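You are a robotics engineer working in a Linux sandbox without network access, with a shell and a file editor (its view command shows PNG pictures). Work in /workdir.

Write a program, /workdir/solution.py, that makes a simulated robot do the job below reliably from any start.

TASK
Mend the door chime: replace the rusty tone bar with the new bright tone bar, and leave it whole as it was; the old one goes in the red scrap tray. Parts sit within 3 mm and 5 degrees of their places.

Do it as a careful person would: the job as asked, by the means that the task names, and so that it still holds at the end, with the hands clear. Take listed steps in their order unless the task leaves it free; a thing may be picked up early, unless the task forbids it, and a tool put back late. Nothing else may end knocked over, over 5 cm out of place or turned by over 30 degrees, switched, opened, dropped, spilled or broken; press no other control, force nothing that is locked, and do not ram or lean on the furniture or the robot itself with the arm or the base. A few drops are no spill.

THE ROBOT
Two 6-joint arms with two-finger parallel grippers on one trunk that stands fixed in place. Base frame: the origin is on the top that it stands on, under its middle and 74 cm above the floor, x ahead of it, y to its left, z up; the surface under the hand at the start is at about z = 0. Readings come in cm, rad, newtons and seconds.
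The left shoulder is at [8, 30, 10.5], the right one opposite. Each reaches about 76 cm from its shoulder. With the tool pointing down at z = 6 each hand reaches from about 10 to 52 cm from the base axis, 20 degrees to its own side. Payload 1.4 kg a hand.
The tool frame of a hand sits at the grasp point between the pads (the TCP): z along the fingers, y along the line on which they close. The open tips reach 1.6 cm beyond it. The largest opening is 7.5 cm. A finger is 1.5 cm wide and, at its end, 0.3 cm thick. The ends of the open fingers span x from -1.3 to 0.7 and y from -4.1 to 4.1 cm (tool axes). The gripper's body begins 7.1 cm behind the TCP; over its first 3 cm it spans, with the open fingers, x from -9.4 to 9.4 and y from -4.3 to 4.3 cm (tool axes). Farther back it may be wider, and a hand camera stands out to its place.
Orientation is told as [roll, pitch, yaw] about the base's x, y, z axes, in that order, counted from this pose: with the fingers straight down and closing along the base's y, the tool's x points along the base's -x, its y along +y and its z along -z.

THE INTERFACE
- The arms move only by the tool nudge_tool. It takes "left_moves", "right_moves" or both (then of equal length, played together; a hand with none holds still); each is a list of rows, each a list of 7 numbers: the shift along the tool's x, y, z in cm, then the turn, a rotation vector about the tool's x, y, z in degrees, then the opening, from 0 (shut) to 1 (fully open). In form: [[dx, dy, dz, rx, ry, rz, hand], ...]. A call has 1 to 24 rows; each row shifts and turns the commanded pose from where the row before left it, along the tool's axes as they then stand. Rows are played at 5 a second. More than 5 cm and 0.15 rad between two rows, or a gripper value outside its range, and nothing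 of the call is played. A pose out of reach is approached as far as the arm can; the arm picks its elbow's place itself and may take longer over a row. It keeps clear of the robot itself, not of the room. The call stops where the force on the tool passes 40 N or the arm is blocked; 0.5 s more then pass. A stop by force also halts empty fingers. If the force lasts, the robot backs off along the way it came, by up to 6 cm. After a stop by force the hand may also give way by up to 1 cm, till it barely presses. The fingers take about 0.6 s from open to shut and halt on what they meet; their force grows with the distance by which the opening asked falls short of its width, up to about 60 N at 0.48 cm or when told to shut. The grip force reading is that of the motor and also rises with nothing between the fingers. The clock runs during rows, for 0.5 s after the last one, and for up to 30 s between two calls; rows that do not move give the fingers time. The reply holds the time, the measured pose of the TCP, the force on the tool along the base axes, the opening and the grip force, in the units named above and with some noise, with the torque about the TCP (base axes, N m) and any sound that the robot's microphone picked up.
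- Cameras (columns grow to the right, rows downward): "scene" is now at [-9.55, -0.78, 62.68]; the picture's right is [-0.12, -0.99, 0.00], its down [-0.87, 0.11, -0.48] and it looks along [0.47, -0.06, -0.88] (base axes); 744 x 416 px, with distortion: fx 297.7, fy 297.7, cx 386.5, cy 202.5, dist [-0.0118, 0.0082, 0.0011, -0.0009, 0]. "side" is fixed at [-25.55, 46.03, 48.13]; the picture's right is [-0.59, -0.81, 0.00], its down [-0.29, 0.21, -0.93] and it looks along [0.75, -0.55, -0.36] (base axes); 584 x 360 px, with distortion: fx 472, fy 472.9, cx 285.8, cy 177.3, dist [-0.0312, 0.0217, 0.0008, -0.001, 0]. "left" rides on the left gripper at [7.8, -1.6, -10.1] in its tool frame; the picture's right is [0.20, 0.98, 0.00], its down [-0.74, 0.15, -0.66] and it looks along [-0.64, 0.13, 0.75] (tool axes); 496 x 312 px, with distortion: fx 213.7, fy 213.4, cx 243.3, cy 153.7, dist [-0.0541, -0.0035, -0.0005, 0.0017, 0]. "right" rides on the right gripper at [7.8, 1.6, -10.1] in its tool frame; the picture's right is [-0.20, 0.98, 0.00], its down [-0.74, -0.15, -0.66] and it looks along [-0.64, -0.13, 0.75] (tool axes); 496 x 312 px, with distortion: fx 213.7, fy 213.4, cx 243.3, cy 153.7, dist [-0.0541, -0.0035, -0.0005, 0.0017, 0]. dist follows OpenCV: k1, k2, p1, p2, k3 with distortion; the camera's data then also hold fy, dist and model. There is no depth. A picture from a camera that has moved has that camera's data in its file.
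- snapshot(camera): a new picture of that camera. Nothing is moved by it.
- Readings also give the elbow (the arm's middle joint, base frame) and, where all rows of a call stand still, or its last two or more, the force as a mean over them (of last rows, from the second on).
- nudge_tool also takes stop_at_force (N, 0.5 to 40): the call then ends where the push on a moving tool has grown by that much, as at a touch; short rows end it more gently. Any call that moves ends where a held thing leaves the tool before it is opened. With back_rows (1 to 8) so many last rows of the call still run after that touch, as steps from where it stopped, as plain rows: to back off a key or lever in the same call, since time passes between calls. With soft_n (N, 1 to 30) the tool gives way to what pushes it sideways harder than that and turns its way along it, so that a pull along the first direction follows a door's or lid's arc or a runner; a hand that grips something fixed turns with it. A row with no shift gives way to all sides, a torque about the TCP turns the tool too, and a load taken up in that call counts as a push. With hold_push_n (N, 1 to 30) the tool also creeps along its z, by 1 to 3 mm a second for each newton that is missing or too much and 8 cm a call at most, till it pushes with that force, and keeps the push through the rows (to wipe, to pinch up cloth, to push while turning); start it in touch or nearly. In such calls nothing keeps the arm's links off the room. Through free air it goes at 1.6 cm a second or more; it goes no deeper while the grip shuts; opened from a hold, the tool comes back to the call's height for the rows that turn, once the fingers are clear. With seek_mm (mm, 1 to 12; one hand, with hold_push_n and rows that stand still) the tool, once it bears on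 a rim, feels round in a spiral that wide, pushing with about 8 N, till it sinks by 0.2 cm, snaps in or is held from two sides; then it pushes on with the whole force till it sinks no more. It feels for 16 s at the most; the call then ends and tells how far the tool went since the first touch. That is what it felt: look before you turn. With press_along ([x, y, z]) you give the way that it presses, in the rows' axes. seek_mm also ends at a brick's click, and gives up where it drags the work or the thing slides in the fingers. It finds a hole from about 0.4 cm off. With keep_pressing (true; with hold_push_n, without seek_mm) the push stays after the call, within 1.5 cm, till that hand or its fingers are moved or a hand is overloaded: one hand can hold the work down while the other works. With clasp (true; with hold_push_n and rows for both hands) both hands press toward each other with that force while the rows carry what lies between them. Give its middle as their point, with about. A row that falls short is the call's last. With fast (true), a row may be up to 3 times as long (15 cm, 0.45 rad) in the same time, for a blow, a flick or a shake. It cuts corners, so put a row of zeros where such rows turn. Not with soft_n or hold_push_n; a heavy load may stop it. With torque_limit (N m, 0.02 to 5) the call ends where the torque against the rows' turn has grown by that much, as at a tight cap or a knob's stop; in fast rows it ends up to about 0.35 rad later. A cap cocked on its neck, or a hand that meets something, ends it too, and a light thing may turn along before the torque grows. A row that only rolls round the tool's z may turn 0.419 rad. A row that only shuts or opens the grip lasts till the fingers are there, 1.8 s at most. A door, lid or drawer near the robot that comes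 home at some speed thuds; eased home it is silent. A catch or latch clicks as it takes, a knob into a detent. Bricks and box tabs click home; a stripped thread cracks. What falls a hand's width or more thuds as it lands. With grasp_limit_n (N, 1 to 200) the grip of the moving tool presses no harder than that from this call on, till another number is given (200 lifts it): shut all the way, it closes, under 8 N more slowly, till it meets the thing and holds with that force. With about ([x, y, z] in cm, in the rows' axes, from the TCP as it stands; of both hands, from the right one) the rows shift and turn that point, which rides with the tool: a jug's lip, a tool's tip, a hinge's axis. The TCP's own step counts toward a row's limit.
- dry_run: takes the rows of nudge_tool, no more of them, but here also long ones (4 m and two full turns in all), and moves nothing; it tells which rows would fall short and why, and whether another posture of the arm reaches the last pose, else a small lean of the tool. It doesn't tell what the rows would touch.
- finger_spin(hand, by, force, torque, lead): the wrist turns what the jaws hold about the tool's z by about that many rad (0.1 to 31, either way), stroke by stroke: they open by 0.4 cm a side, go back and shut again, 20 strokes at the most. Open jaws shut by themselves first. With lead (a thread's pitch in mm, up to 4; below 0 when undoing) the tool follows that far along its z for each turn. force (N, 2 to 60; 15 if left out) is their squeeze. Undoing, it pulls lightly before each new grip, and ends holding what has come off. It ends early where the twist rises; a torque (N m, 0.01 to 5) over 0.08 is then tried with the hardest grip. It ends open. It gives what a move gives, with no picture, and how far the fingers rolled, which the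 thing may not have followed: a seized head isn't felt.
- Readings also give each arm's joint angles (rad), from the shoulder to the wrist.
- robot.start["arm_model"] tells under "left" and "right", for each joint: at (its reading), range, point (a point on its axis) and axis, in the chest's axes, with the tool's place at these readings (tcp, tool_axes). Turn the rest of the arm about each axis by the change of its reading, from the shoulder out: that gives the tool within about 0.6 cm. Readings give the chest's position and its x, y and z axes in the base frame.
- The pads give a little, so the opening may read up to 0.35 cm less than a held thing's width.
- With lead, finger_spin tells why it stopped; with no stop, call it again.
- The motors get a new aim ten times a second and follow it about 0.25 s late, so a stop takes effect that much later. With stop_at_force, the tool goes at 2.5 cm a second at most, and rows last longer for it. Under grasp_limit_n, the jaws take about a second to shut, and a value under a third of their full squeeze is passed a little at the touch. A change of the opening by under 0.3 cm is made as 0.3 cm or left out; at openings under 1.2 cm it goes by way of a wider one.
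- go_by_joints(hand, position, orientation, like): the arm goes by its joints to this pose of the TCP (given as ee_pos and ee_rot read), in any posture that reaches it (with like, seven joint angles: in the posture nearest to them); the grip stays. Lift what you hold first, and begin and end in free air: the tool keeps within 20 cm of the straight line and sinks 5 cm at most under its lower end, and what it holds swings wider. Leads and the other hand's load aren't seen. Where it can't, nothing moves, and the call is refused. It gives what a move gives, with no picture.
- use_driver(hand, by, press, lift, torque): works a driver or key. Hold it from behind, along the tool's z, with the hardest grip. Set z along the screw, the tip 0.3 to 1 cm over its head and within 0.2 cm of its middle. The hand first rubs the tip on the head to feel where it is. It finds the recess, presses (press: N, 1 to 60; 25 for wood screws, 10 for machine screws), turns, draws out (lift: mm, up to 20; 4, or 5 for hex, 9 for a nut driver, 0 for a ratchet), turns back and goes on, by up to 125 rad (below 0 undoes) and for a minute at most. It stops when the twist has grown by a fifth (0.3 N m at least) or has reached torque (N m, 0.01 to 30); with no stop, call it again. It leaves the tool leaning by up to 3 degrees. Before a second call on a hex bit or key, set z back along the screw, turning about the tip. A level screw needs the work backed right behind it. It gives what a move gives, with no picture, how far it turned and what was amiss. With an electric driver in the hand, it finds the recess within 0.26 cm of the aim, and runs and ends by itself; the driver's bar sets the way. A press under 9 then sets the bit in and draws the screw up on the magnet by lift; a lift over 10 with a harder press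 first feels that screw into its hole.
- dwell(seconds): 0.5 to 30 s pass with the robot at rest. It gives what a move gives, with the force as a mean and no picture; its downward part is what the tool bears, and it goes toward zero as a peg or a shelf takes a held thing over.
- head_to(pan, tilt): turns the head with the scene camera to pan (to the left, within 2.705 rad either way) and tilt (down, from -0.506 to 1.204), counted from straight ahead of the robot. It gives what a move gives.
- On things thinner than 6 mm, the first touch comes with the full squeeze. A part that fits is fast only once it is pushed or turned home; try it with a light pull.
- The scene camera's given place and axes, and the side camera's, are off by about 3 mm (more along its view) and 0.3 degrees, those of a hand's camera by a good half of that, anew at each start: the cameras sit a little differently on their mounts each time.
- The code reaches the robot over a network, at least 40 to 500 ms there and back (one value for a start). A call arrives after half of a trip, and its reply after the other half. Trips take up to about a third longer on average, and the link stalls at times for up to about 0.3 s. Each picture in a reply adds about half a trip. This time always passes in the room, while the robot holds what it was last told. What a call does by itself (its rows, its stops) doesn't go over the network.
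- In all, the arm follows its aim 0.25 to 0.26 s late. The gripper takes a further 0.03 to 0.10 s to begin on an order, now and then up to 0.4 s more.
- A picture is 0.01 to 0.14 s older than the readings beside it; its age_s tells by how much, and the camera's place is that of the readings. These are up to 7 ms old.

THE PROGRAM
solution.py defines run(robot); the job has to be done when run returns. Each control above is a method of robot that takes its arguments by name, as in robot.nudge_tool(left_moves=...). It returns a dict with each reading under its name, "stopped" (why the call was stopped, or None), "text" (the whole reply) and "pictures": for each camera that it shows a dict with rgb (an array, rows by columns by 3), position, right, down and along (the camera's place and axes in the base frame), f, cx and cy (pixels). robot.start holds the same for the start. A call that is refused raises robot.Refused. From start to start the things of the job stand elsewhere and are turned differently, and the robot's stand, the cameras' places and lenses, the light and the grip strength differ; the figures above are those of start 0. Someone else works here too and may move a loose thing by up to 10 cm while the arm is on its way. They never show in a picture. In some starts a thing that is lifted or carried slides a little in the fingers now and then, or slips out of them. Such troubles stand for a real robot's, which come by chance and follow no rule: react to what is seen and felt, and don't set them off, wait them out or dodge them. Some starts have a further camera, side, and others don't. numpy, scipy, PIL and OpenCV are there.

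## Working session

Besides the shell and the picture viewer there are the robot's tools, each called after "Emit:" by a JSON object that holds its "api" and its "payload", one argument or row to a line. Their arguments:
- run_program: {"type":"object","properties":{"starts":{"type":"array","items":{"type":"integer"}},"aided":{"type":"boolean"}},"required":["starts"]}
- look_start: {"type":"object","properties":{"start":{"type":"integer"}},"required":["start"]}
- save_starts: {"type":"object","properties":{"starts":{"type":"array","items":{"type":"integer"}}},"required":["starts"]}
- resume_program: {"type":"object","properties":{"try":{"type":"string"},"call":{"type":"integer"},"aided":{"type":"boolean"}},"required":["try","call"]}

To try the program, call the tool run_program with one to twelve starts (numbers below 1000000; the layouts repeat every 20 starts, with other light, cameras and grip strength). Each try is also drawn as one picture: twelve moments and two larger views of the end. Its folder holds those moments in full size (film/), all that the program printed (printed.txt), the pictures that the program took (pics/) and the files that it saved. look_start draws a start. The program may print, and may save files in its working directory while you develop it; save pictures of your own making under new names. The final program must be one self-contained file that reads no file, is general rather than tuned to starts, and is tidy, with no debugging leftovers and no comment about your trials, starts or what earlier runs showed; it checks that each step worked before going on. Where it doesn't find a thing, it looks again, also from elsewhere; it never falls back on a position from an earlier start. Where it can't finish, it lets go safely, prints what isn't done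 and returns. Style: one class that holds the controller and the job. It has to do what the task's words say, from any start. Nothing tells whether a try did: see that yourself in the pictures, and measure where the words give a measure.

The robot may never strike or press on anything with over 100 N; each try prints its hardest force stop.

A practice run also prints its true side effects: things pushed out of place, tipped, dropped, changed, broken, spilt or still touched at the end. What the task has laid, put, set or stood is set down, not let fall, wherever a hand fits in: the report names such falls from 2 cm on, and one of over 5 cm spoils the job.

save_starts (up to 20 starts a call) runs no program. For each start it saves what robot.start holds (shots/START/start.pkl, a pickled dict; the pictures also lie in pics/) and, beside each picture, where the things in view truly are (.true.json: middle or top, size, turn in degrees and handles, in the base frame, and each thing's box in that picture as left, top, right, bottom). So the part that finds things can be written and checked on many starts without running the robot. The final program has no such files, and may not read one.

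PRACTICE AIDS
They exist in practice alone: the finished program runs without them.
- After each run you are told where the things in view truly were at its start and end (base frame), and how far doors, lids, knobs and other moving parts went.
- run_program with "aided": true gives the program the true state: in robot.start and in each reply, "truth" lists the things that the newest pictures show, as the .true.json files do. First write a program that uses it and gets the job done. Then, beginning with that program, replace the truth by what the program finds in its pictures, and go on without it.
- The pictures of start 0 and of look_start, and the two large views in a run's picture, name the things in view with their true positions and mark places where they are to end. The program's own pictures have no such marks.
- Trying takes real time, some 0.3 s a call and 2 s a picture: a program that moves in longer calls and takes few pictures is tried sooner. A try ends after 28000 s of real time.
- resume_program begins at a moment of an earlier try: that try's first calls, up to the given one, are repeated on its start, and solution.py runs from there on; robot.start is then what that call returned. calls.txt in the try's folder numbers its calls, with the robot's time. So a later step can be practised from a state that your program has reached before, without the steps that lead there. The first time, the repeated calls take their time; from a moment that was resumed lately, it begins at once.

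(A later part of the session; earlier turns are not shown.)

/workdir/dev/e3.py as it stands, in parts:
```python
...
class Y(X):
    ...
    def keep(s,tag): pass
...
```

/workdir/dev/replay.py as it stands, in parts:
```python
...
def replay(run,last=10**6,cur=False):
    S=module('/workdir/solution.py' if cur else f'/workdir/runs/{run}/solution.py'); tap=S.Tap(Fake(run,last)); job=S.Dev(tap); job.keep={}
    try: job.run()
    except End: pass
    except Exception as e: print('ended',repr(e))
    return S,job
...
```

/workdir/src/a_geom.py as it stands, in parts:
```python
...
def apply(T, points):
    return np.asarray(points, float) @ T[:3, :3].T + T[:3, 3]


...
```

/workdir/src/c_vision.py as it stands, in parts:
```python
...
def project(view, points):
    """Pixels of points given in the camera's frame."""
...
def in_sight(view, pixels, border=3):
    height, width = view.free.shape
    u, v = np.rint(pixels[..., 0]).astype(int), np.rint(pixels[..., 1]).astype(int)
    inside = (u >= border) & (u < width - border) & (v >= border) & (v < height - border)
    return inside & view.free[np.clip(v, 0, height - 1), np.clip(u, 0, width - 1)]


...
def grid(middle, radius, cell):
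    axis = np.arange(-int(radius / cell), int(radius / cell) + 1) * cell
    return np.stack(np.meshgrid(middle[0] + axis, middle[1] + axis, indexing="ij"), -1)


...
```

Emit:
{"api": "run_program", "payload": {
  "starts": [21,34,23]
}}

```text
start 21: the program ran to its end; ended at 578 s after 342 calls; force stops 0; side effects: none; picture: runs/027_start21/film.png
truly, at the start (base frame, cm): bright tone bar middle [31.9, -38.5, 2.2], turned -90.0 degrees; chime cover middle [34.4, -13.0, 4.8], turned -90.0 degrees; red scrap tray top [32.4, 13.0, 1.5], turned -90.0 degrees; chime test plate middle [34.4, -13.0, 3.1], turned -90.0 degrees; chime repair board middle [38.4, -13.0, 1.0], turned -90.0 degrees; red scrap tray middle [32.4, 13.0, 2.7], turned -90.0 degrees; door chime leaflet middle [62.9, -10.8, 13.3], turned -92.0 degrees; orange crew t-shirt middle [44.1, -61.1, 4.6], its own corners (two of the hem, then the upper outer ends) [[48.4, -51.3, 0.2], [46.5, -54.5, 0.2], [40.1, -51.5, 3.1], [41.5, -51.6, 0.4]], the middle of its top edge [42.0, -67.0, 7.9], 12% lying open
truly, at the end (base frame, cm): brass tone bar middle [38.4, -13.0, 3.8], turned -90.0 degrees; bright tone bar middle [32.8, -15.0, 3.7], turned -77.0 degrees; rubber keeper middle [38.4, -9.0, 4.7], turned -90.0 degrees; rubber keeper middle [38.4, -17.0, 4.7], turned -90.0 degrees; rubber keeper middle [34.5, -5.0, 3.4], turned -91.0 degrees; rubber keeper middle [28.0, -29.6, 2.0], turned -90.0 degrees; chime cover middle [16.4, -6.2, 2.8], turned -90.0 degrees; rusty tone bar middle [32.4, 12.8, 1.8], turned -90.0 degrees; red scrap tray top [32.4, 13.0, 1.5], turned -90.0 degrees; orange crew t-shirt middle [44.1, -61.1, 4.6], its own corners (two of the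 hem, then the upper outer ends) [[48.4, -51.3, 0.2], [46.5, -54.5, 0.2], [40.1, -51.5, 3.1], [41.5, -51.6, 0.4]], the middle of its top edge [42.0, -67.0, 7.9], 12% lying open; red scrap tray middle [32.4, 13.0, 2.7], turned -90.0 degrees; chime test plate middle [34.4, -13.0, 3.1], turned -90.0 degrees; chime repair board middle [38.4, -13.0, 1.0], turned -90.0 degrees
Drop failed.
The bright bar slipped out of the fingers.
The fingers did not get down beside the bright bar.
The fingers did not get down beside the bright bar.
The fingers did not get down beside the bright bar.
The fingers did not get down beside the bright bar.
The fingers missed the bright bar.
The right hand was stopped.
The right hand was stopped.
The right hand met something on its way.
The bright bar is nowhere to be seen.
The fingers missed the bright bar.
The right hand was stopped.
The right hand met something on its way.
Not done: put the bright bar on, put a keeper on, put a keeper on, put the cover on.

start 34: the program ran to its end; ended at 1276 s after 550 calls; force stops 0; side effects: none; picture: runs/027_start34/film.png
truly, at the start (base frame, cm): bright tone bar middle [36.9, -33.5, 2.2], turned -90.0 degrees; chime cover middle [39.4, -8.0, 4.8], turned -90.0 degrees; red scrap tray top [37.4, 18.0, 1.5], turned -90.0 degrees; red scrap tray middle [37.4, 18.0, 2.7], turned -90.0 degrees; chime test plate middle [39.4, -8.0, 3.1], turned -90.0 degrees; chime repair board middle [43.4, -8.0, 1.0], turned -90.0 degrees; orange crew t-shirt middle [49.1, -56.1, 4.6], its own corners (two of the hem, then the upper outer ends) [[53.4, -46.3, 0.2], [51.5, -49.5, 0.2], [45.1, -46.5, 3.1], [46.5, -46.6, 0.4]], the middle of its top edge [47.0, -62.0, 7.9], 12% lying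 open; door chime leaflet middle [67.3, -8.0, 13.3], turned -90.0 degrees
truly, at the end (base frame, cm): brass tone bar middle [43.4, -8.0, 3.8], turned -90.0 degrees; bright tone bar middle [36.9, -33.5, 2.2], turned -90.0 degrees; rubber keeper middle [43.4, -4.0, 4.7], turned -90.0 degrees; rubber keeper middle [43.4, -12.0, 4.7], turned -90.0 degrees; rubber keeper middle [39.4, 0.1, 3.4], turned -90.0 degrees; rubber keeper middle [34.7, -18.9, 2.8], turned -172.0 degrees; chime cover middle [21.5, -6.1, 2.8], turned -90.0 degrees; rusty tone bar middle [35.4, -8.0, 3.8], turned -90.0 degrees; red scrap tray top [37.4, 18.0, 1.5], turned -90.0 degrees; chime test plate middle [39.4, -8.0, 3.1], turned -90.0 degrees; chime repair board middle [43.4, -8.0, 1.0], turned -90.0 degrees; red scrap tray middle [37.4, 18.0, 2.7], turned -90.0 degrees
The keeper slipped out of the fingers.
The keeper is no longer in its place.
No hand can take the keeper where it lies.
The keeper is nowhere to be seen.
The keeper is nowhere to be seen.
The keeper is nowhere to be seen.
The keeper is nowhere to be seen.
The keeper is nowhere to be seen.
solution.py:1048: RuntimeWarning: invalid value encountered in scalar divide
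  lean = 90 * round(np.arccos(axis[2] / norm(axis)) / (np.pi / 2))
CRASH eeper)):
               ~~~~~~~~~~~~^^^^^^^^^^^^^^^^^^^^^^^^^^^^^^^^^
  File "solution.py", line 1048, in examine
    lean = 90 * round(np.arccos(axis[2] / norm(axis)) / (np.pi / 2))
                ~~~~~^^^^^^^^^^^^^^^^^^^^^^^^^^^^^^^^^^^^^^^^^^^^^^^
ValueError: cannot convert float NaN to integer

start 23: the program ran to its end; ended at 475 s after 291 calls; force stops 0; side effects: none; picture: runs/027_start23/film.png
truly, at the start (base frame, cm): bright tone bar middle [36.9, -38.5, 2.2], turned -90.0 degrees; chime cover middle [39.4, -13.0, 4.8], turned -90.0 degrees; red scrap tray top [37.4, 13.0, 1.5], turned -90.0 degrees; chime test plate middle [39.4, -13.0, 3.1], turned -90.0 degrees; red scrap tray middle [37.4, 13.0, 2.7], turned -90.0 degrees; chime repair board middle [43.4, -13.0, 1.0], turned -90.0 degrees; door chime leaflet middle [68.6, -12.3, 13.3], turned -90.0 degrees; orange crew t-shirt middle [49.1, -61.1, 4.6], its own corners (two of the hem, then the upper outer ends) [[53.4, -51.3, 0.2], [51.5, -54.5, 0.2], [45.1, -51.5, 3.1], [46.5, -51.6, 0.4]], the middle of its top edge [47.0, -67.0, 7.9], 12% lying open
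truly, at the end (base frame, cm): brass tone bar middle [43.4, -13.0, 3.8], turned -90.0 degrees; bright tone bar middle [36.9, -38.5, 2.2], turned -90.0 degrees; rubber keeper middle [43.4, -9.0, 4.7], turned -90.0 degrees; rubber keeper middle [43.4, -17.0, 4.7], turned -90.0 degrees; rubber keeper middle [39.4, -4.9, 3.4], turned -94.0 degrees; rubber keeper middle [33.0, -29.5, 2.0], turned -90.0 degrees; chime cover middle [21.7, -6.1, 2.8], turned -90.0 degrees; rusty tone bar middle [37.2, -11.7, 3.2], turned -90.0 degrees; red scrap tray top [37.4, 13.0, 1.5], turned -90.0 degrees; orange crew t-shirt middle [49.1, -61.1, 4.6], its own corners (two of the hem, then the upper outer ends) [[53.4, -51.3, 0.2], [51.5, -54.5, 0.2], [45.1, -51.5, 3.1], [46.5, -51.6, 0.4]], the middle of its top edge [47.0, -67.0, 7.9], 12% lying open; red scrap tray middle [37.4, 13.0, 2.7], turned -90.0 degrees; chime test plate middle [39.4, -13.0, 3.1], turned -90.0 degrees; chime repair board middle [43.4, -13.0, 1.0], turned -90.0 degrees
The rusty bar slipped out of the fingers.
The fingers did not get down beside the rusty bar.
The fingers did not get down beside the rusty bar.
The rusty bar is no longer in its place.
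The fingers missed the rusty bar.
The fingers did not get down beside the rusty bar.
The fingers did not get down beside the rusty bar.
The fingers did not get down beside the rusty bar.
The fingers missed the rusty bar.
The fingers missed the rusty bar.
The fingers missed the rusty bar.
The left hand met something on its way.
Not done: put the rusty bar in the tray, put the bright bar on, put a keeper on, put a keeper on, put the cover on.
```

```bash
cd /workdir && grep -n -E "MISHAP|DROP|STOP|HEARD|EXAM|TURN" runs/027_start34/log.txt | cut -c1-200 | head -60; grep -n -B14 -A8 "keeper slipped" runs/027_start34/log.txt | cut -c1-200; cat dev/replay.py
```

```text
17: 14   HEARD pop
58: 55   HEARD pop
98: 96   HEARD pop
102:100   STOP stopped in row 10 (right hand): the held thing left the tool; the commanded pose is now the measured one
103:100 133.5 MISHAP the keeper slipped out of the fingers
564:130 203.6 EXAMINED [ -9.53 -26.36   0.22] [0.06 1.   0.  ] [[0.73, 0.0], [0.42, 0.0]]
1001:158 273.0 EXAMINED [-11.43   6.9    2.65] [-0.01  0.    1.  ] [[0.79, 0.0], [0.82, 0.1]]
1007:162 279.1 MISHAP the keeper is no longer in its place
1190:176 304.9 EXAMINED [-0.45 -2.04  5.97] [-0.99 -0.15  0.02] [[0.43, -0.12], [0.93, 0.0]]
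1367:186 335.8 EXAMINED [-11.37   7.55   2.18] [ 0. -0. -1.] [[0.6, -0.41], [0.91, 0.15]]
1368:186 335.8 MISHAP no hand can take the keeper where it lies
1482:196 357.6 EXAMINED [-11.31   6.64   1.96] [-1.    0.05 -0.  ] [[0.67, 0.0], [0.56, 0.0]]
2059:232 450.4 EXAMINED [3.38 1.67 5.36] [-0. -1. -0.] [[0.39, 0.0], [0.26, 0.0], [0.54, -0.2]]
2169:238 468.1 EXAMINED [-8.23 16.83  1.49] [0. 0. 1.] [[0.18, 0.17], [0.0, 0.17]]
2269:247 497.9 MISHAP the keeper is nowhere to be seen
2398:258 523.2 EXAMINED [-11.46   4.26   3.63] [-0.06 -1.   -0.  ] [[0.33, 0.0], [0.68, 0.0], [0.81, -0.23]]
2989:298 629.2 EXAMINED [-23.43  -6.94   2.88] [ 0.92  0.38 -0.  ] [[0.59, 0.0], [0.0, 0.0]]
3185:314 673.5 MISHAP the keeper is nowhere to be seen
3595:342 738.4 EXAMINED [-6.58 -4.    5.86] [ 0.69 -0.73 -0.01] [[0.51, 0.0], [0.38, -0.2]]
4105:383 855.0 MISHAP the keeper is nowhere to be seen
4700:426 964.0 EXAMINED [-24.8   -2.97   0.44] [ 0.01 -1.   -0.  ] [[0.66, 0.0], [0.51, 0.0]]
4895:440 1003.3 MISHAP the keeper is nowhere to be seen
5644:495 1135.4 MISHAP the keeper is nowhere to be seen
5773:506 1161.1 EXAMINED [-12.41   5.07   4.34] [0.01 1.   0.  ] [[0.52, 0.0], [0.49, 0.0], [0.67, 0.23]]
6318:540 1250.5 EXAMINED [-7.87  0.76  1.9 ] [ 0.01 -1.   -0.  ] [[0.0, 0.0], [0.67, 0.0], [0.53, -0.1]]
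89- 87 109.5 move l tip [-7.30 5.53 2.79] lead [0.03 -0.04 -0.27] F [-0.3 0.0 0.4] w 0.00 off [-0.00 0.05 0.29]
90- 88 110.2 settled l tip [-7.30 5.46 2.52] lead [0.02 -0.02 -0.25] F [0.6 -0.4 1.3] w 0.00 off [0.00 -0.01 0.01]
91- 89 112.6 push l tip [-7.42 5.71 2.09] lead [-1.29 1.84 -3.21] F [-0.4 0.8 9.7] w 0.00 6.0 1.4 9.7
92- 90 114.8 push l tip [-7.53 5.78 1.96] lead [-2.75 4.02 -5.43] F [0.1 2.0 14.5] w 0.00 12.0 1.8 14.5
93- 91 116.5 push l tip [-7.81 5.79 1.80] lead [-3.73 5.78 -6.76] F [-0.9 0.8 19.4] w 0.00 16.448398372910585 1.1 19.4
94- 92 117.7 pull r tip [-3.99 -4.05 4.45] lead [0.06 0.11 0.48] F [-2.0 -0.8 -4.6] w 1.50 -4.6 19.5
95- 93 118.8 pull r tip [-4.07 -4.04 4.45] lead [0.13 0.10 1.17] F [-2.2 -1.0 -8.7] w 1.50 -8.7 19.1
96- 94 120.0 pull r tip [-4.11 -4.10 4.47] lead [0.18 0.16 1.81] F [0.7 1.3 -11.4] w 1.52 -11.4 19.2
97- 95 121.2 pull r tip [-4.07 -4.10 4.47] lead [0.19 0.18 2.50] F [1.0 0.7 -12.6] w 1.52 -12.6 18.7
98- 96   HEARD pop
99- 96 122.3 pull r tip [-3.53 -3.83 7.53] lead [-0.24 -0.01 0.26] F [0.4 0.3 0.0] w 1.52 0.0 19.5
100- 97 123.1 move r tip [-3.90 -4.05 7.52] lead [-0.07 0.02 -0.08] F [-1.1 -0.7 0.5] w 1.52 thing [-3.90 -4.06 6.96][0.1 -0.3 0.0] off [0.10 -0.06 -0.00]
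101- 99 131.1 move l tip [-8.80 50.59 12.33] lead [-0.11 0.21 -0.04] F [-0.9 0.3 -0.6] w 0.00 off [0.06 -0.21 -0.06]
102-100   STOP stopped in row 10 (right hand): the held thing left the tool; the commanded pose is now the measured one
103:100 133.5 MISHAP the keeper slipped out of the fingers
104-102 135.8 move r tip [-5.86 -12.81 8.04] lead [0.16 -0.05 0.24] F [0.2 -0.2 -1.4] w 1.10 off [-0.14 -0.01 -0.37]
105-103 138.0 move r tip [-5.63 -9.89 7.11] lead [0.04 0.04 0.05] F [-0.1 -0.2 -0.1] w 7.50 off [0.06 -0.09 -0.08]
106-104 138.0 look right sc 0.96 sup 92 x [0.07 0.15 0.05][-0.2 0.1 -0.1] g [0.9 0.9 0.9]
107-104 138.0 see keeper sc 0.56 sup 16 at [-10.63 -8.63 -0.00][0.0 0.0 -0.0] x [0.08 -0.31 -0.00][0.0 0.0 -0.2]
108-104 138.0 see keeper sc 0.66 sup 22 at [-11.64 -8.61 0.75][6.5 89.8 -6.5] x [-0.19 -0.39 -0.00][-0.0 -0.0 -8.4]
109-104 138.0 see keeper sc 0.64 sup 18 at [-11.05 -9.34 0.75][-59.0 75.3 59.0] x [-0.32 -0.12 -0.00][0.0 -0.0 31.0]
110-104 138.0 see keeper sc 0.65 sup 18 at [-10.93 -9.34 0.75][-66.3 71.2 66.3] x [-0.28 0.17 -0.00][0.0 0.0 -4.2]
111-104 138.0 see keeper sc 0.44 sup 15 at [-10.54 -9.18 0.75][-106.0 35.5 106.0] x [0.02 0.59 -0.00][0.0 -0.0 7.8]
"""replay.py RUN call call ... : replays a run with its own solution.py (or CUR=1: the current one) and draws these looks"""
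import sys,os,pickle,importlib.util,numpy as np,cv2
sys.path.insert(0,'/workdir/dev'); from draw import *
def load(run):
    start,calls=pickle.load(open(f'/workdir/runs/{run}/calls.pkl','rb'))
    def fat(r):
        if isinstance(r,dict) and r.get('pictures'):
            for p in r['pictures'].values(): p['rgb']=cv2.imdecode(p['rgb'],1)
        return r
    return fat(start),[(n,k,fat(r)) for n,k,r in calls]
def module(path):
    sp=importlib.util.spec_from_file_location('S',path); S=importlib.util.module_from_spec(sp); sp.loader.exec_module(S); return S
class End(BaseException): pass
class Fake:
    class Refused(Exception): pass
    def __init__(s,run,last): s.start,s.calls=load(run); s.i=0; s.last=last
    def __getattr__(s,name):
        def call(**kw):
            if s.i>=min(len(s.calls),s.last) or s.calls[s.i][0]!=name: raise End()
            s.i+=1; r=s.calls[s.i-1][2]
            if isinstance(r,str): raise s.Refused(r)
            return r
        return call
def replay(run,last=10**6,cur=False):
    S=module('/workdir/solution.py' if cur else f'/workdir/runs/{run}/solution.py'); tap=S.Tap(Fake(run,last)); job=S.Dev(tap); job.keep={}
    try: job.run()
    except End: pass
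    except Exception as e: print('ended',repr(e))
    return S,job
if __name__=='__main__':
    run=sys.argv[1]; want=list(map(int,sys.argv[2:])); S,job=replay(run,max(want),os.environ.get('CUR'))
    sc=float(os.environ.get('SC',1.5)); ims=[]
    for n in want:
        v,f=job.keep[n]; im=draw(S,v,[] if os.environ.get('RAW') else f,sc,str(n))
        if os.environ.get('CROP'):
            a=[int(int(x)*sc) for x in os.environ['CROP'].split(',')]; im=im[a[1]:a[3],a[0]:a[2]].copy(); cv2.putText(im,str(n),(3,14),0,.5,(0,255,255))
        ims.append(im)
    grid(ims,int(os.environ.get('NC',2)))
```

View /workdir/runs/027_start34/film.png

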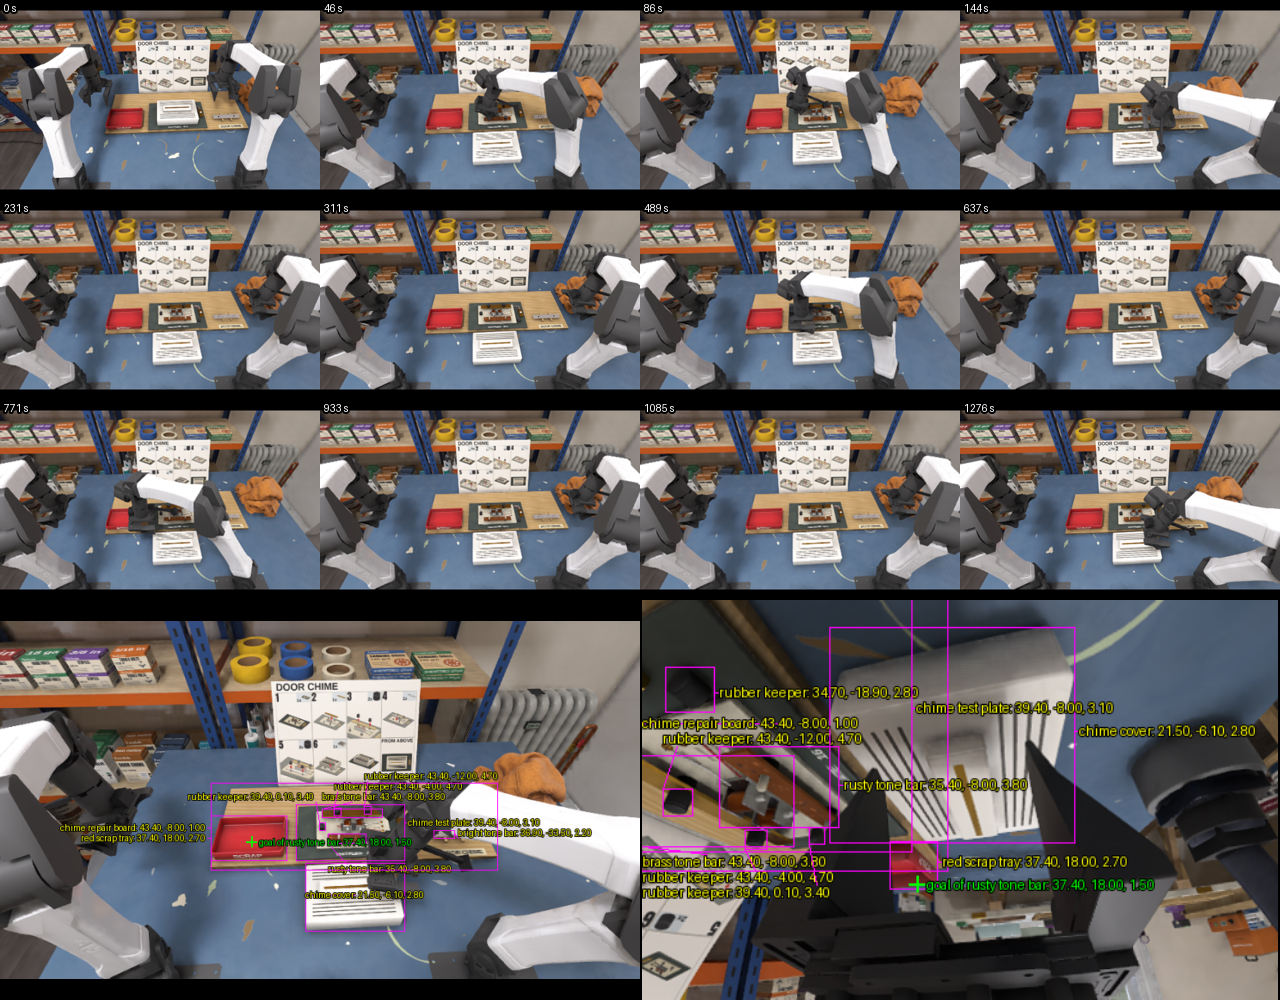

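```bash
cd /workdir && grep -n " look " runs/027_start34/log.txt | sed -n 20,48p | cut -c1-120; RAW=1 SC=1.3 python3 dev/replay.py 027_start34 104 106 108 110 2>&1 | tail -3
```

```text
170:108 150.5 look right sc 0.91 sup 77 x [0.09 -0.02 0.03][-0.1 0.1 0.1] g [0.9 0.8 0.9]
202:110 154.5 look right sc 0.96 sup 138 x [0.10 0.01 0.06][-0.1 0.2 0.1] g [1.0 1.0 1.0]
234:112 158.3 look right sc 0.92 sup 122 x [0.04 0.09 -0.00][-0.0 0.1 -0.2] g [0.9 0.9 1.0]
266:114 162.2 look right sc 0.97 sup 75 x [0.03 -0.01 -0.02][0.1 0.1 -0.0] g [0.9 0.9 0.8]
298:116 167.6 look scene sc 0.96 sup 138 x [0.03 -0.07 -0.26][0.1 -0.0 0.1] g [1.3 1.3 1.3]
333:118 174.3 look right sc 0.95 sup 195 x [0.01 0.04 0.07][-0.1 -0.1 -0.1] g [1.1 1.0 1.0]
365:120 178.6 look right sc 0.93 sup 123 x [0.02 0.07 -0.01][-0.0 0.0 -0.2] g [0.8 0.8 0.9]
397:122 182.8 look right sc 0.79 sup 19 x [-0.01 0.03 0.01][-0.1 -0.0 -0.0] g [0.9 0.9 1.0]
429:124 187.0 look right sc 0.93 sup 115 x [0.00 0.06 -0.01][-0.0 0.0 -0.1] g [0.9 0.9 0.9]
461:126 191.3 look right sc 0.92 sup 6 x [-0.00 0.02 0.01][-0.0 0.0 -0.0] g [0.9 0.9 1.0]
493:128 197.4 look right sc 0.83 sup 47 x [0.01 0.07 0.07][-0.0 0.2 -0.0] g [1.0 0.9 0.9]
525:130 203.6 look right sc 0.84 sup 49 x [0.02 0.07 0.03][-0.1 -0.0 -0.0] g [1.0 1.0 1.1]
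566:132 208.3 look right sc 0.94 sup 36 x [-0.02 0.03 0.10][0.0 0.0 -0.0] g [0.9 0.9 0.9]
598:134 212.2 look right sc 0.86 sup 199 x [0.04 -0.04 0.08][0.1 -0.1 0.0] g [1.0 1.0 1.0]
630:136 215.9 look right sc 0.96 sup 179 x [-0.10 0.02 0.05][-0.1 -0.0 -0.0] g [0.8 0.8 0.8]
663:139 225.4 look left sc 0.64 sup 86 x [0.18 0.19 -0.01][-0.1 0.2 0.2] g [1.1 1.1 1.0]
696:142 235.7 look right sc 0.95 sup 96 x [-0.04 -0.01 -0.05][0.1 0.0 -0.0] g [1.0 0.9 1.0]
728:144 240.9 look right sc 0.90 sup 42 x [0.01 -0.00 -0.00][-0.0 0.0 0.1] g [0.8 0.8 0.9]
760:146 245.1 look right sc 0.90 sup 112 x [0.00 0.05 -0.02][-0.0 -0.0 -0.1] g [0.9 0.9 1.0]
792:148 248.7 look right sc 0.99 sup 84 x [0.03 -0.01 -0.01][0.1 -0.0 -0.0] g [0.9 0.8 0.8]
824:150 252.3 look right sc 0.98 sup 156 x [0.12 -0.07 -0.01][0.0 0.0 0.1] g [1.0 1.0 1.0]
856:152 256.9 look right sc 0.93 sup 163 x [-0.04 0.02 -0.00][0.0 -0.1 -0.0] g [0.9 0.9 1.0]
888:154 261.1 look right sc 0.93 sup 65 x [-0.07 -0.03 -0.04][0.1 -0.0 -0.1] g [0.8 0.8 0.8]
920:156 267.1 look right sc 0.78 sup 70 x [-0.01 -0.01 -0.00][-0.1 0.0 0.0] g [1.0 1.0 1.0]
952:158 273.0 look right sc 0.88 sup 87 x [0.02 -0.10 -0.05][0.1 0.0 0.1] g [1.0 0.9 0.9]
1003:160 277.7 look right sc 0.93 sup 92 x [-0.07 -0.00 -0.04][0.1 -0.0 -0.0] g [0.9 0.9 0.9]
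1005:162 279.1 look right sc 0.87 sup 78 x [-0.11 0.02 -0.05][0.1 -0.0 -0.0] g [0.9 0.9 0.9]
1010:166 283.3 look right sc 0.91 sup 89 x [-0.06 -0.03 -0.05][0.1 -0.1 0.0] g [0.9 0.9 0.9]
1013:168 285.0 look right sc 0.91 sup 79 x [-0.03 -0.05 -0.07][0.2 -0.1 -0.0] g [0.9 0.8 0.9]
The keeper slipped out of the fingers.
```

View /tmp/a.png

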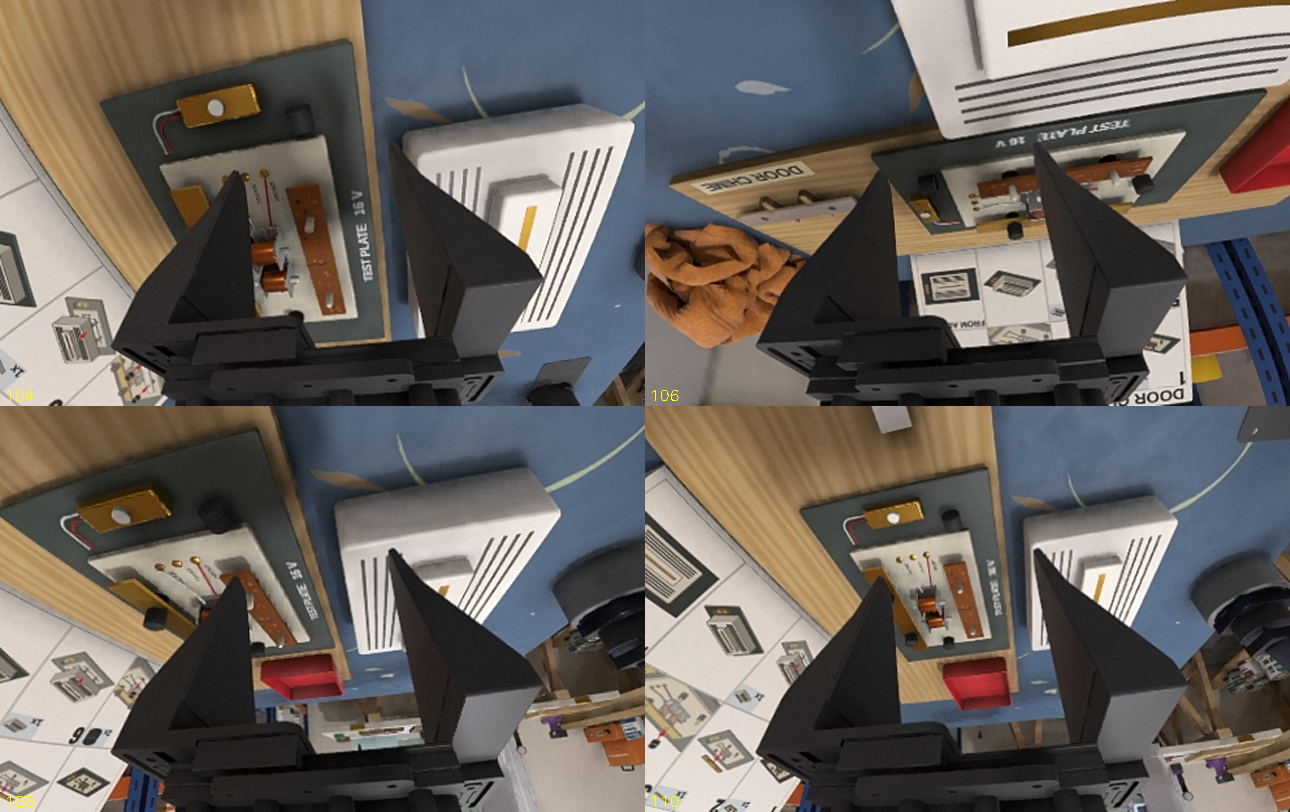

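```bash
cd /workdir && sed -n 104,140p runs/027_start34/log.txt | cut -c1-150; cat dev/t7.py | head -50; cat dev/draw.py
```

```text
102 135.8 move r tip [-5.86 -12.81 8.04] lead [0.16 -0.05 0.24] F [0.2 -0.2 -1.4] w 1.10 off [-0.14 -0.01 -0.37]
103 138.0 move r tip [-5.63 -9.89 7.11] lead [0.04 0.04 0.05] F [-0.1 -0.2 -0.1] w 7.50 off [0.06 -0.09 -0.08]
104 138.0 look right sc 0.96 sup 92 x [0.07 0.15 0.05][-0.2 0.1 -0.1] g [0.9 0.9 0.9]
104 138.0 see keeper sc 0.56 sup 16 at [-10.63 -8.63 -0.00][0.0 0.0 -0.0] x [0.08 -0.31 -0.00][0.0 0.0 -0.2]
104 138.0 see keeper sc 0.66 sup 22 at [-11.64 -8.61 0.75][6.5 89.8 -6.5] x [-0.19 -0.39 -0.00][-0.0 -0.0 -8.4]
104 138.0 see keeper sc 0.64 sup 18 at [-11.05 -9.34 0.75][-59.0 75.3 59.0] x [-0.32 -0.12 -0.00][0.0 -0.0 31.0]
104 138.0 see keeper sc 0.65 sup 18 at [-10.93 -9.34 0.75][-66.3 71.2 66.3] x [-0.28 0.17 -0.00][0.0 0.0 -4.2]
104 138.0 see keeper sc 0.44 sup 15 at [-10.54 -9.18 0.75][-106.0 35.5 106.0] x [0.02 0.59 -0.00][0.0 -0.0 7.8]
104 138.0 see keeper sc 0.55 sup 18 at [0.53 -14.19 1.90][-0.0 0.0 1.5] x [0.23 -0.15 0.00][-0.0 0.0 1.3]
104 138.0 see keeper sc 0.41 sup 13 at [-0.29 -13.81 2.65][0.1 90.0 -0.1] x [0.16 0.23 0.00][0.0 0.0 -0.3]
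104 138.0 see keeper sc 0.35 sup 10 at [-0.53 -14.50 2.65][-41.1 83.0 41.1] x [-0.17 0.36 -0.00][0.0 -0.0 7.6]
104 138.0 see keeper sc 0.51 sup 19 at [-0.08 -14.97 2.65][-70.7 68.3 70.7] x [-0.18 0.40 -0.00][0.0 -0.0 1.8]
104 138.0 see keeper sc 0.41 sup 12 at [0.50 -14.40 2.65][-100.7 42.0 100.7] x [0.35 0.11 -0.00][0.0 -0.0 -0.4]
104 138.0 see keeper sc 0.42 sup 16 at [-3.02 -13.98 1.90][-0.0 0.0 -0.1] x [-0.33 -0.93 -0.00][-0.0 0.0 -0.3]
104 138.0 see keeper sc 0.34 sup 13 at [-3.05 -12.76 2.65][5.7 89.9 -5.7] x [0.39 0.20 0.00][0.0 -0.0 -7.4]
104 138.0 see keeper sc 0.34 sup 13 at [-3.97 -12.85 2.65][-7.2 89.8 7.2] x [-0.14 0.63 -0.00][-0.0 -0.0 -35.9]
104 138.0 see keeper sc 0.41 sup 16 at [-1.95 -14.97 2.65][-69.1 69.3 69.2] x [-1.17 -0.75 -0.00][-0.0 -0.0 -0.3]
104 138.0 see keeper sc 0.17 sup 6 at [-2.01 -13.47 2.65][-103.0 39.3 102.9] x [-0.04 -0.14 -0.00][-0.0 0.0 3.1]
104 138.0 see keeper sc 0.04 sup 1 at [-0.30 -11.58 1.90][0.0 0.0 0.1] x [0.15 -0.03 0.00][0.0 0.0 -0.0]
104 138.0 see keeper sc 0.30 sup 11 at [-1.52 -10.43 2.65][1.5 90.0 -1.5] x [-0.32 1.09 0.00][0.0 0.0 -2.1]
104 138.0 see keeper sc 0.29 sup 10 at [-1.11 -11.27 2.66][-44.7 81.7 44.7] x [0.46 0.81 0.01][-0.0 0.0 12.2]
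104 138.0 see keeper sc 0.29 sup 11 at [-0.97 -11.25 2.65][-63.2 73.0 63.2] x [1.04 0.42 0.00][-0.0 -0.0 -8.4]
104 138.0 see keeper sc 0.30 sup 11 at [-0.07 -10.51 2.65][-124.7 5.5 124.7] x [1.04 -0.55 0.00][-0.0 0.0 39.8]
104 138.0 see keeper sc 0.32 sup 10 at [-5.64 -14.01 1.20][0.0 0.0 -2.3] x [-0.19 0.55 -0.00][0.0 0.0 -2.5]
104 138.0 see keeper sc 0.32 sup 10 at [-6.42 -13.99 1.95][0.3 90.0 -0.3] x [-0.23 0.56 -0.00][-0.0 -0.0 -0.5]
104 138.0 see keeper sc 0.29 sup 11 at [-5.86 -14.75 1.95][-67.6 70.3 67.6] x [0.14 0.63 -0.00][-0.0 0.0 42.6]
104 138.0 see keeper sc 0.29 sup 11 at [-5.84 -14.75 1.95][-68.2 70.0 68.2] x [0.56 0.37 -0.00][-0.0 -0.0 -1.7]
104 138.0 see keeper sc 0.26 sup 10 at [-5.33 -14.75 1.95][-70.4 68.6 70.3] x [0.33 -0.43 0.00][0.0 0.0 -43.7]
104 138.0 see keeper sc 0.42 sup 15 at [-7.69 -6.34 1.90][-0.0 0.0 0.1] x [0.78 0.47 0.00][-0.0 0.0 -0.1]
104 138.0 see keeper sc 0.71 sup 15 at [-10.51 -6.98 2.65][0.7 90.0 -0.7] x [-1.30 -0.17 0.00][0.0 0.0 -1.0]
104 138.0 see keeper sc 0.35 sup 13 at [-7.46 -7.10 2.65][-44.2 81.9 44.2] x [1.24 -0.78 0.00][0.0 -0.0 11.6]
104 138.0 see keeper sc 0.41 sup 15 at [-7.66 -7.09 2.65][-69.7 69.0 69.7] x [0.47 -0.80 0.00][0.0 0.0 0.5]
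104 138.0 see keeper sc 0.34 sup 13 at [-7.04 -6.87 2.65][-99.4 43.4 99.4] x [-0.30 -0.99 0.00][0.0 0.0 -2.3]
105 144.3 move r tip [-12.68 -6.86 7.26] lead [-0.11 -0.09 -0.04] F [0.8 0.3 0.6] w 7.50 off [0.09 0.14 0.06]
106 144.3 look right sc 0.91 sup 124 x [-0.27 0.13 0.21][-0.4 0.6 0.1] g [1.0 1.0 1.0]
106 144.3 see keeper sc 0.43 sup 11 at [-10.25 -9.25 0.00][-0.0 0.0 0.1] x [0.25 0.49 0.00][-0.0 0.0 -0.0]
106 144.3 see keeper sc 0.44 sup 16 at [-11.03 -9.61 0.75][0.1 90.0 -0.1] x [0.22 0.12 0.00][-0.0 -0.0 -0.3]
import sys,pickle,time; sys.path.insert(0,'/workdir/dev')
from replay import *
S=module('/workdir/solution.py')
class R:
    class Refused(Exception): pass
rng=np.random.default_rng(1)
eul=lambda T: np.round(S.Rotation.from_matrix(T[:3,:3]@S.FINGERS_DOWN).as_euler('ZXY',degrees=True)*[1,1,-1])[[0,2]]
for n in (0,2,8):
    r=R(); r.start=pickle.load(open(f'shots/{n}/start.pkl','rb')); j=S.ChimeRepair(r); j.prepare()
    j.cover.T=j.cover.parking; j.cover.seated=False; k=j.keepers[1]; k.seated=False; j.keepers[0].T=j.keepers[0].parking
    print(n,np.round(j.chime[:2,3],1))
    for p in ((-7.2,3),(0,-5),(-11,-6),(-3,17),(-2.2,6),(7.3,-2))[n%2::1]:
        m=S.apply(j.board,(*p,0)); m[2]=S.top_level(j.scene(k),m)+0.75
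        k.T=S.keeper_pose(m,rng.uniform(0,6.28),90); out=[]; t0=time.time()
        try:
          for i in range(5):
            b=np.degrees(np.arctan2(k.T[1,2],k.T[0,2]))
            h,take,leave=j.plan_turn(k); T=leave@S.inv(take)@k.T
            out.append('b%.0f %s%s>%s c%.1f/%.1f =%.0f'%(b,h[0],eul(take),eul(leave),j.clash(k,take),j.clash(k,leave),S.lean_of(T)))
            k.T=S.keeper_pose(S.apply(T,S.KEEPER_MIDDLE),np.arctan2(T[1,2],T[0,2])+rng.normal()*0.1,90*round(S.lean_of(T)/90))
            if S.lean_of(k.T)<45: break
        except RuntimeError as e: out.append(str(e))
        print('  ',p,' | '.join(out),'%.0fs'%(time.time()-t0))
import numpy as np,cv2
def draw(S,v,fits,sc=2,txt=''):
    im=cv2.resize(np.clip(v.rgb[...,::-1],0,255).astype('u1'),None,fx=sc,fy=sc,interpolation=cv2.INTER_CUBIC)
    for k,f in enumerate(fits):
        if not hasattr(f,'edges'): continue
        uv=S.project(v,S.apply(f.T,f.edges.points))
        for p,m in zip(uv,f.matched):
            cv2.circle(im,tuple(np.rint(((p+.5)*sc-.5)*16).astype(int)),14,((0,255,0) if k==0 else (255,255,0)) if m else (0,0,255),-1,cv2.LINE_AA,4)
    cv2.putText(im,txt,(4,im.shape[0]-6),0,.5,(0,255,255),1)
    return im
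def grid(ims,nc,out='/tmp/a.png'):
    H=max(i.shape[0] for i in ims);W=max(i.shape[1] for i in ims)
    ims=[cv2.copyMakeBorder(i,0,H-i.shape[0],0,W-i.shape[1],0) for i in ims]
    while len(ims)%nc: ims.append(np.zeros_like(ims[0]))
    cv2.imwrite(out,np.vstack([np.hstack(ims[j:j+nc]) for j in range(0,len(ims),nc)]))
```

```bash
cd /workdir && cat > dev/k1.py <<'E'
import sys,pickle; sys.path.insert(0,'/workdir/dev')
from replay import *
run=sys.argv[1]; S,job=replay(run,int(sys.argv[2]))
true=np.array(eval(sys.argv[3]))
ims=[]; data=[]
for n,(v,f) in sorted(job.keep.items()):
    if n<int(sys.argv[4]): continue
    p=S.apply(S.inv(v.camera)@job.chime,true); uv=S.project(v,p)
    if p[2]>2 and S.in_sight(v,uv,10):
        r=int(max(2.5*v.focal[0]/p[2],12)); u,w=np.rint(uv).astype(int)
        im=cv2.getRectSubPix(np.clip(v.rgb[...,::-1],0,255).astype('u1'),(2*r,2*r),(float(uv[0]),float(uv[1])))
        im=cv2.resize(np.clip(im*2.0,0,255).astype('u1'),(160,160),interpolation=cv2.INTER_CUBIC); cv2.putText(im,str(n),(2,12),0,.4,(0,255,255))
        ims.append(im); print(n,np.round(p[2]),np.round(cv2.GaussianBlur(v.rgb,(0,0),1)[w,u]/v.gain),np.round(v.gain,2))
grid(ims[:32],8)
E
python3 dev/k1.py 027_start34 200 "(-4.7,-10.9,2.7)" 103 2>&1 | tail -40
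```

```text
The keeper slipped out of the fingers.
The keeper is no longer in its place.
No hand can take the keeper where it lies.
104 17.0 [52. 52. 50.] [0.88 0.85 0.92]
106 24.0 [19. 19. 19.] [1.01 0.98 0.96]
108 16.0 [31. 31. 29.] [0.88 0.84 0.87]
110 24.0 [48. 48. 47.] [1.01 0.97 1.02]
112 16.0 [56. 56. 54.] [0.91 0.88 0.95]
114 16.0 [41. 42. 44.] [0.9  0.86 0.83]
116 75.0 [51. 50. 49.] [1.3  1.29 1.32]
118 18.0 [49. 50. 50.] [1.05 1.02 1.04]
120 16.0 [55. 56. 54.] [0.85 0.81 0.86]
122 27.0 [61. 61. 58.] [0.94 0.92 0.99]
124 16.0 [52. 52. 51.] [0.93 0.9  0.94]
126 24.0 [48. 47. 45.] [0.91 0.89 0.95]
128 21.0 [42. 43. 44.] [0.97 0.93 0.93]
130 32.0 [19. 19. 18.] [1.02 1.01 1.08]
144 26.0 [67. 67. 63.] [0.79 0.78 0.85]
146 16.0 [55. 56. 54.] [0.94 0.89 0.97]
148 16.0 [46. 47. 48.] [0.88 0.82 0.83]
156 26.0 [18. 18. 18.] [1.03 1.04 1.01]
174 16.0 [54. 55. 57.] [0.98 0.95 0.95]
178 75.0 [52. 50. 49.] [1.3  1.29 1.32]
184 26.0 [19. 16. 18.] [0.99 1.   0.95]
194 26.0 [16. 15. 15.] [0.94 0.94 0.91]
200 75.0 [51. 49. 48.] [1.3  1.29 1.32]
```

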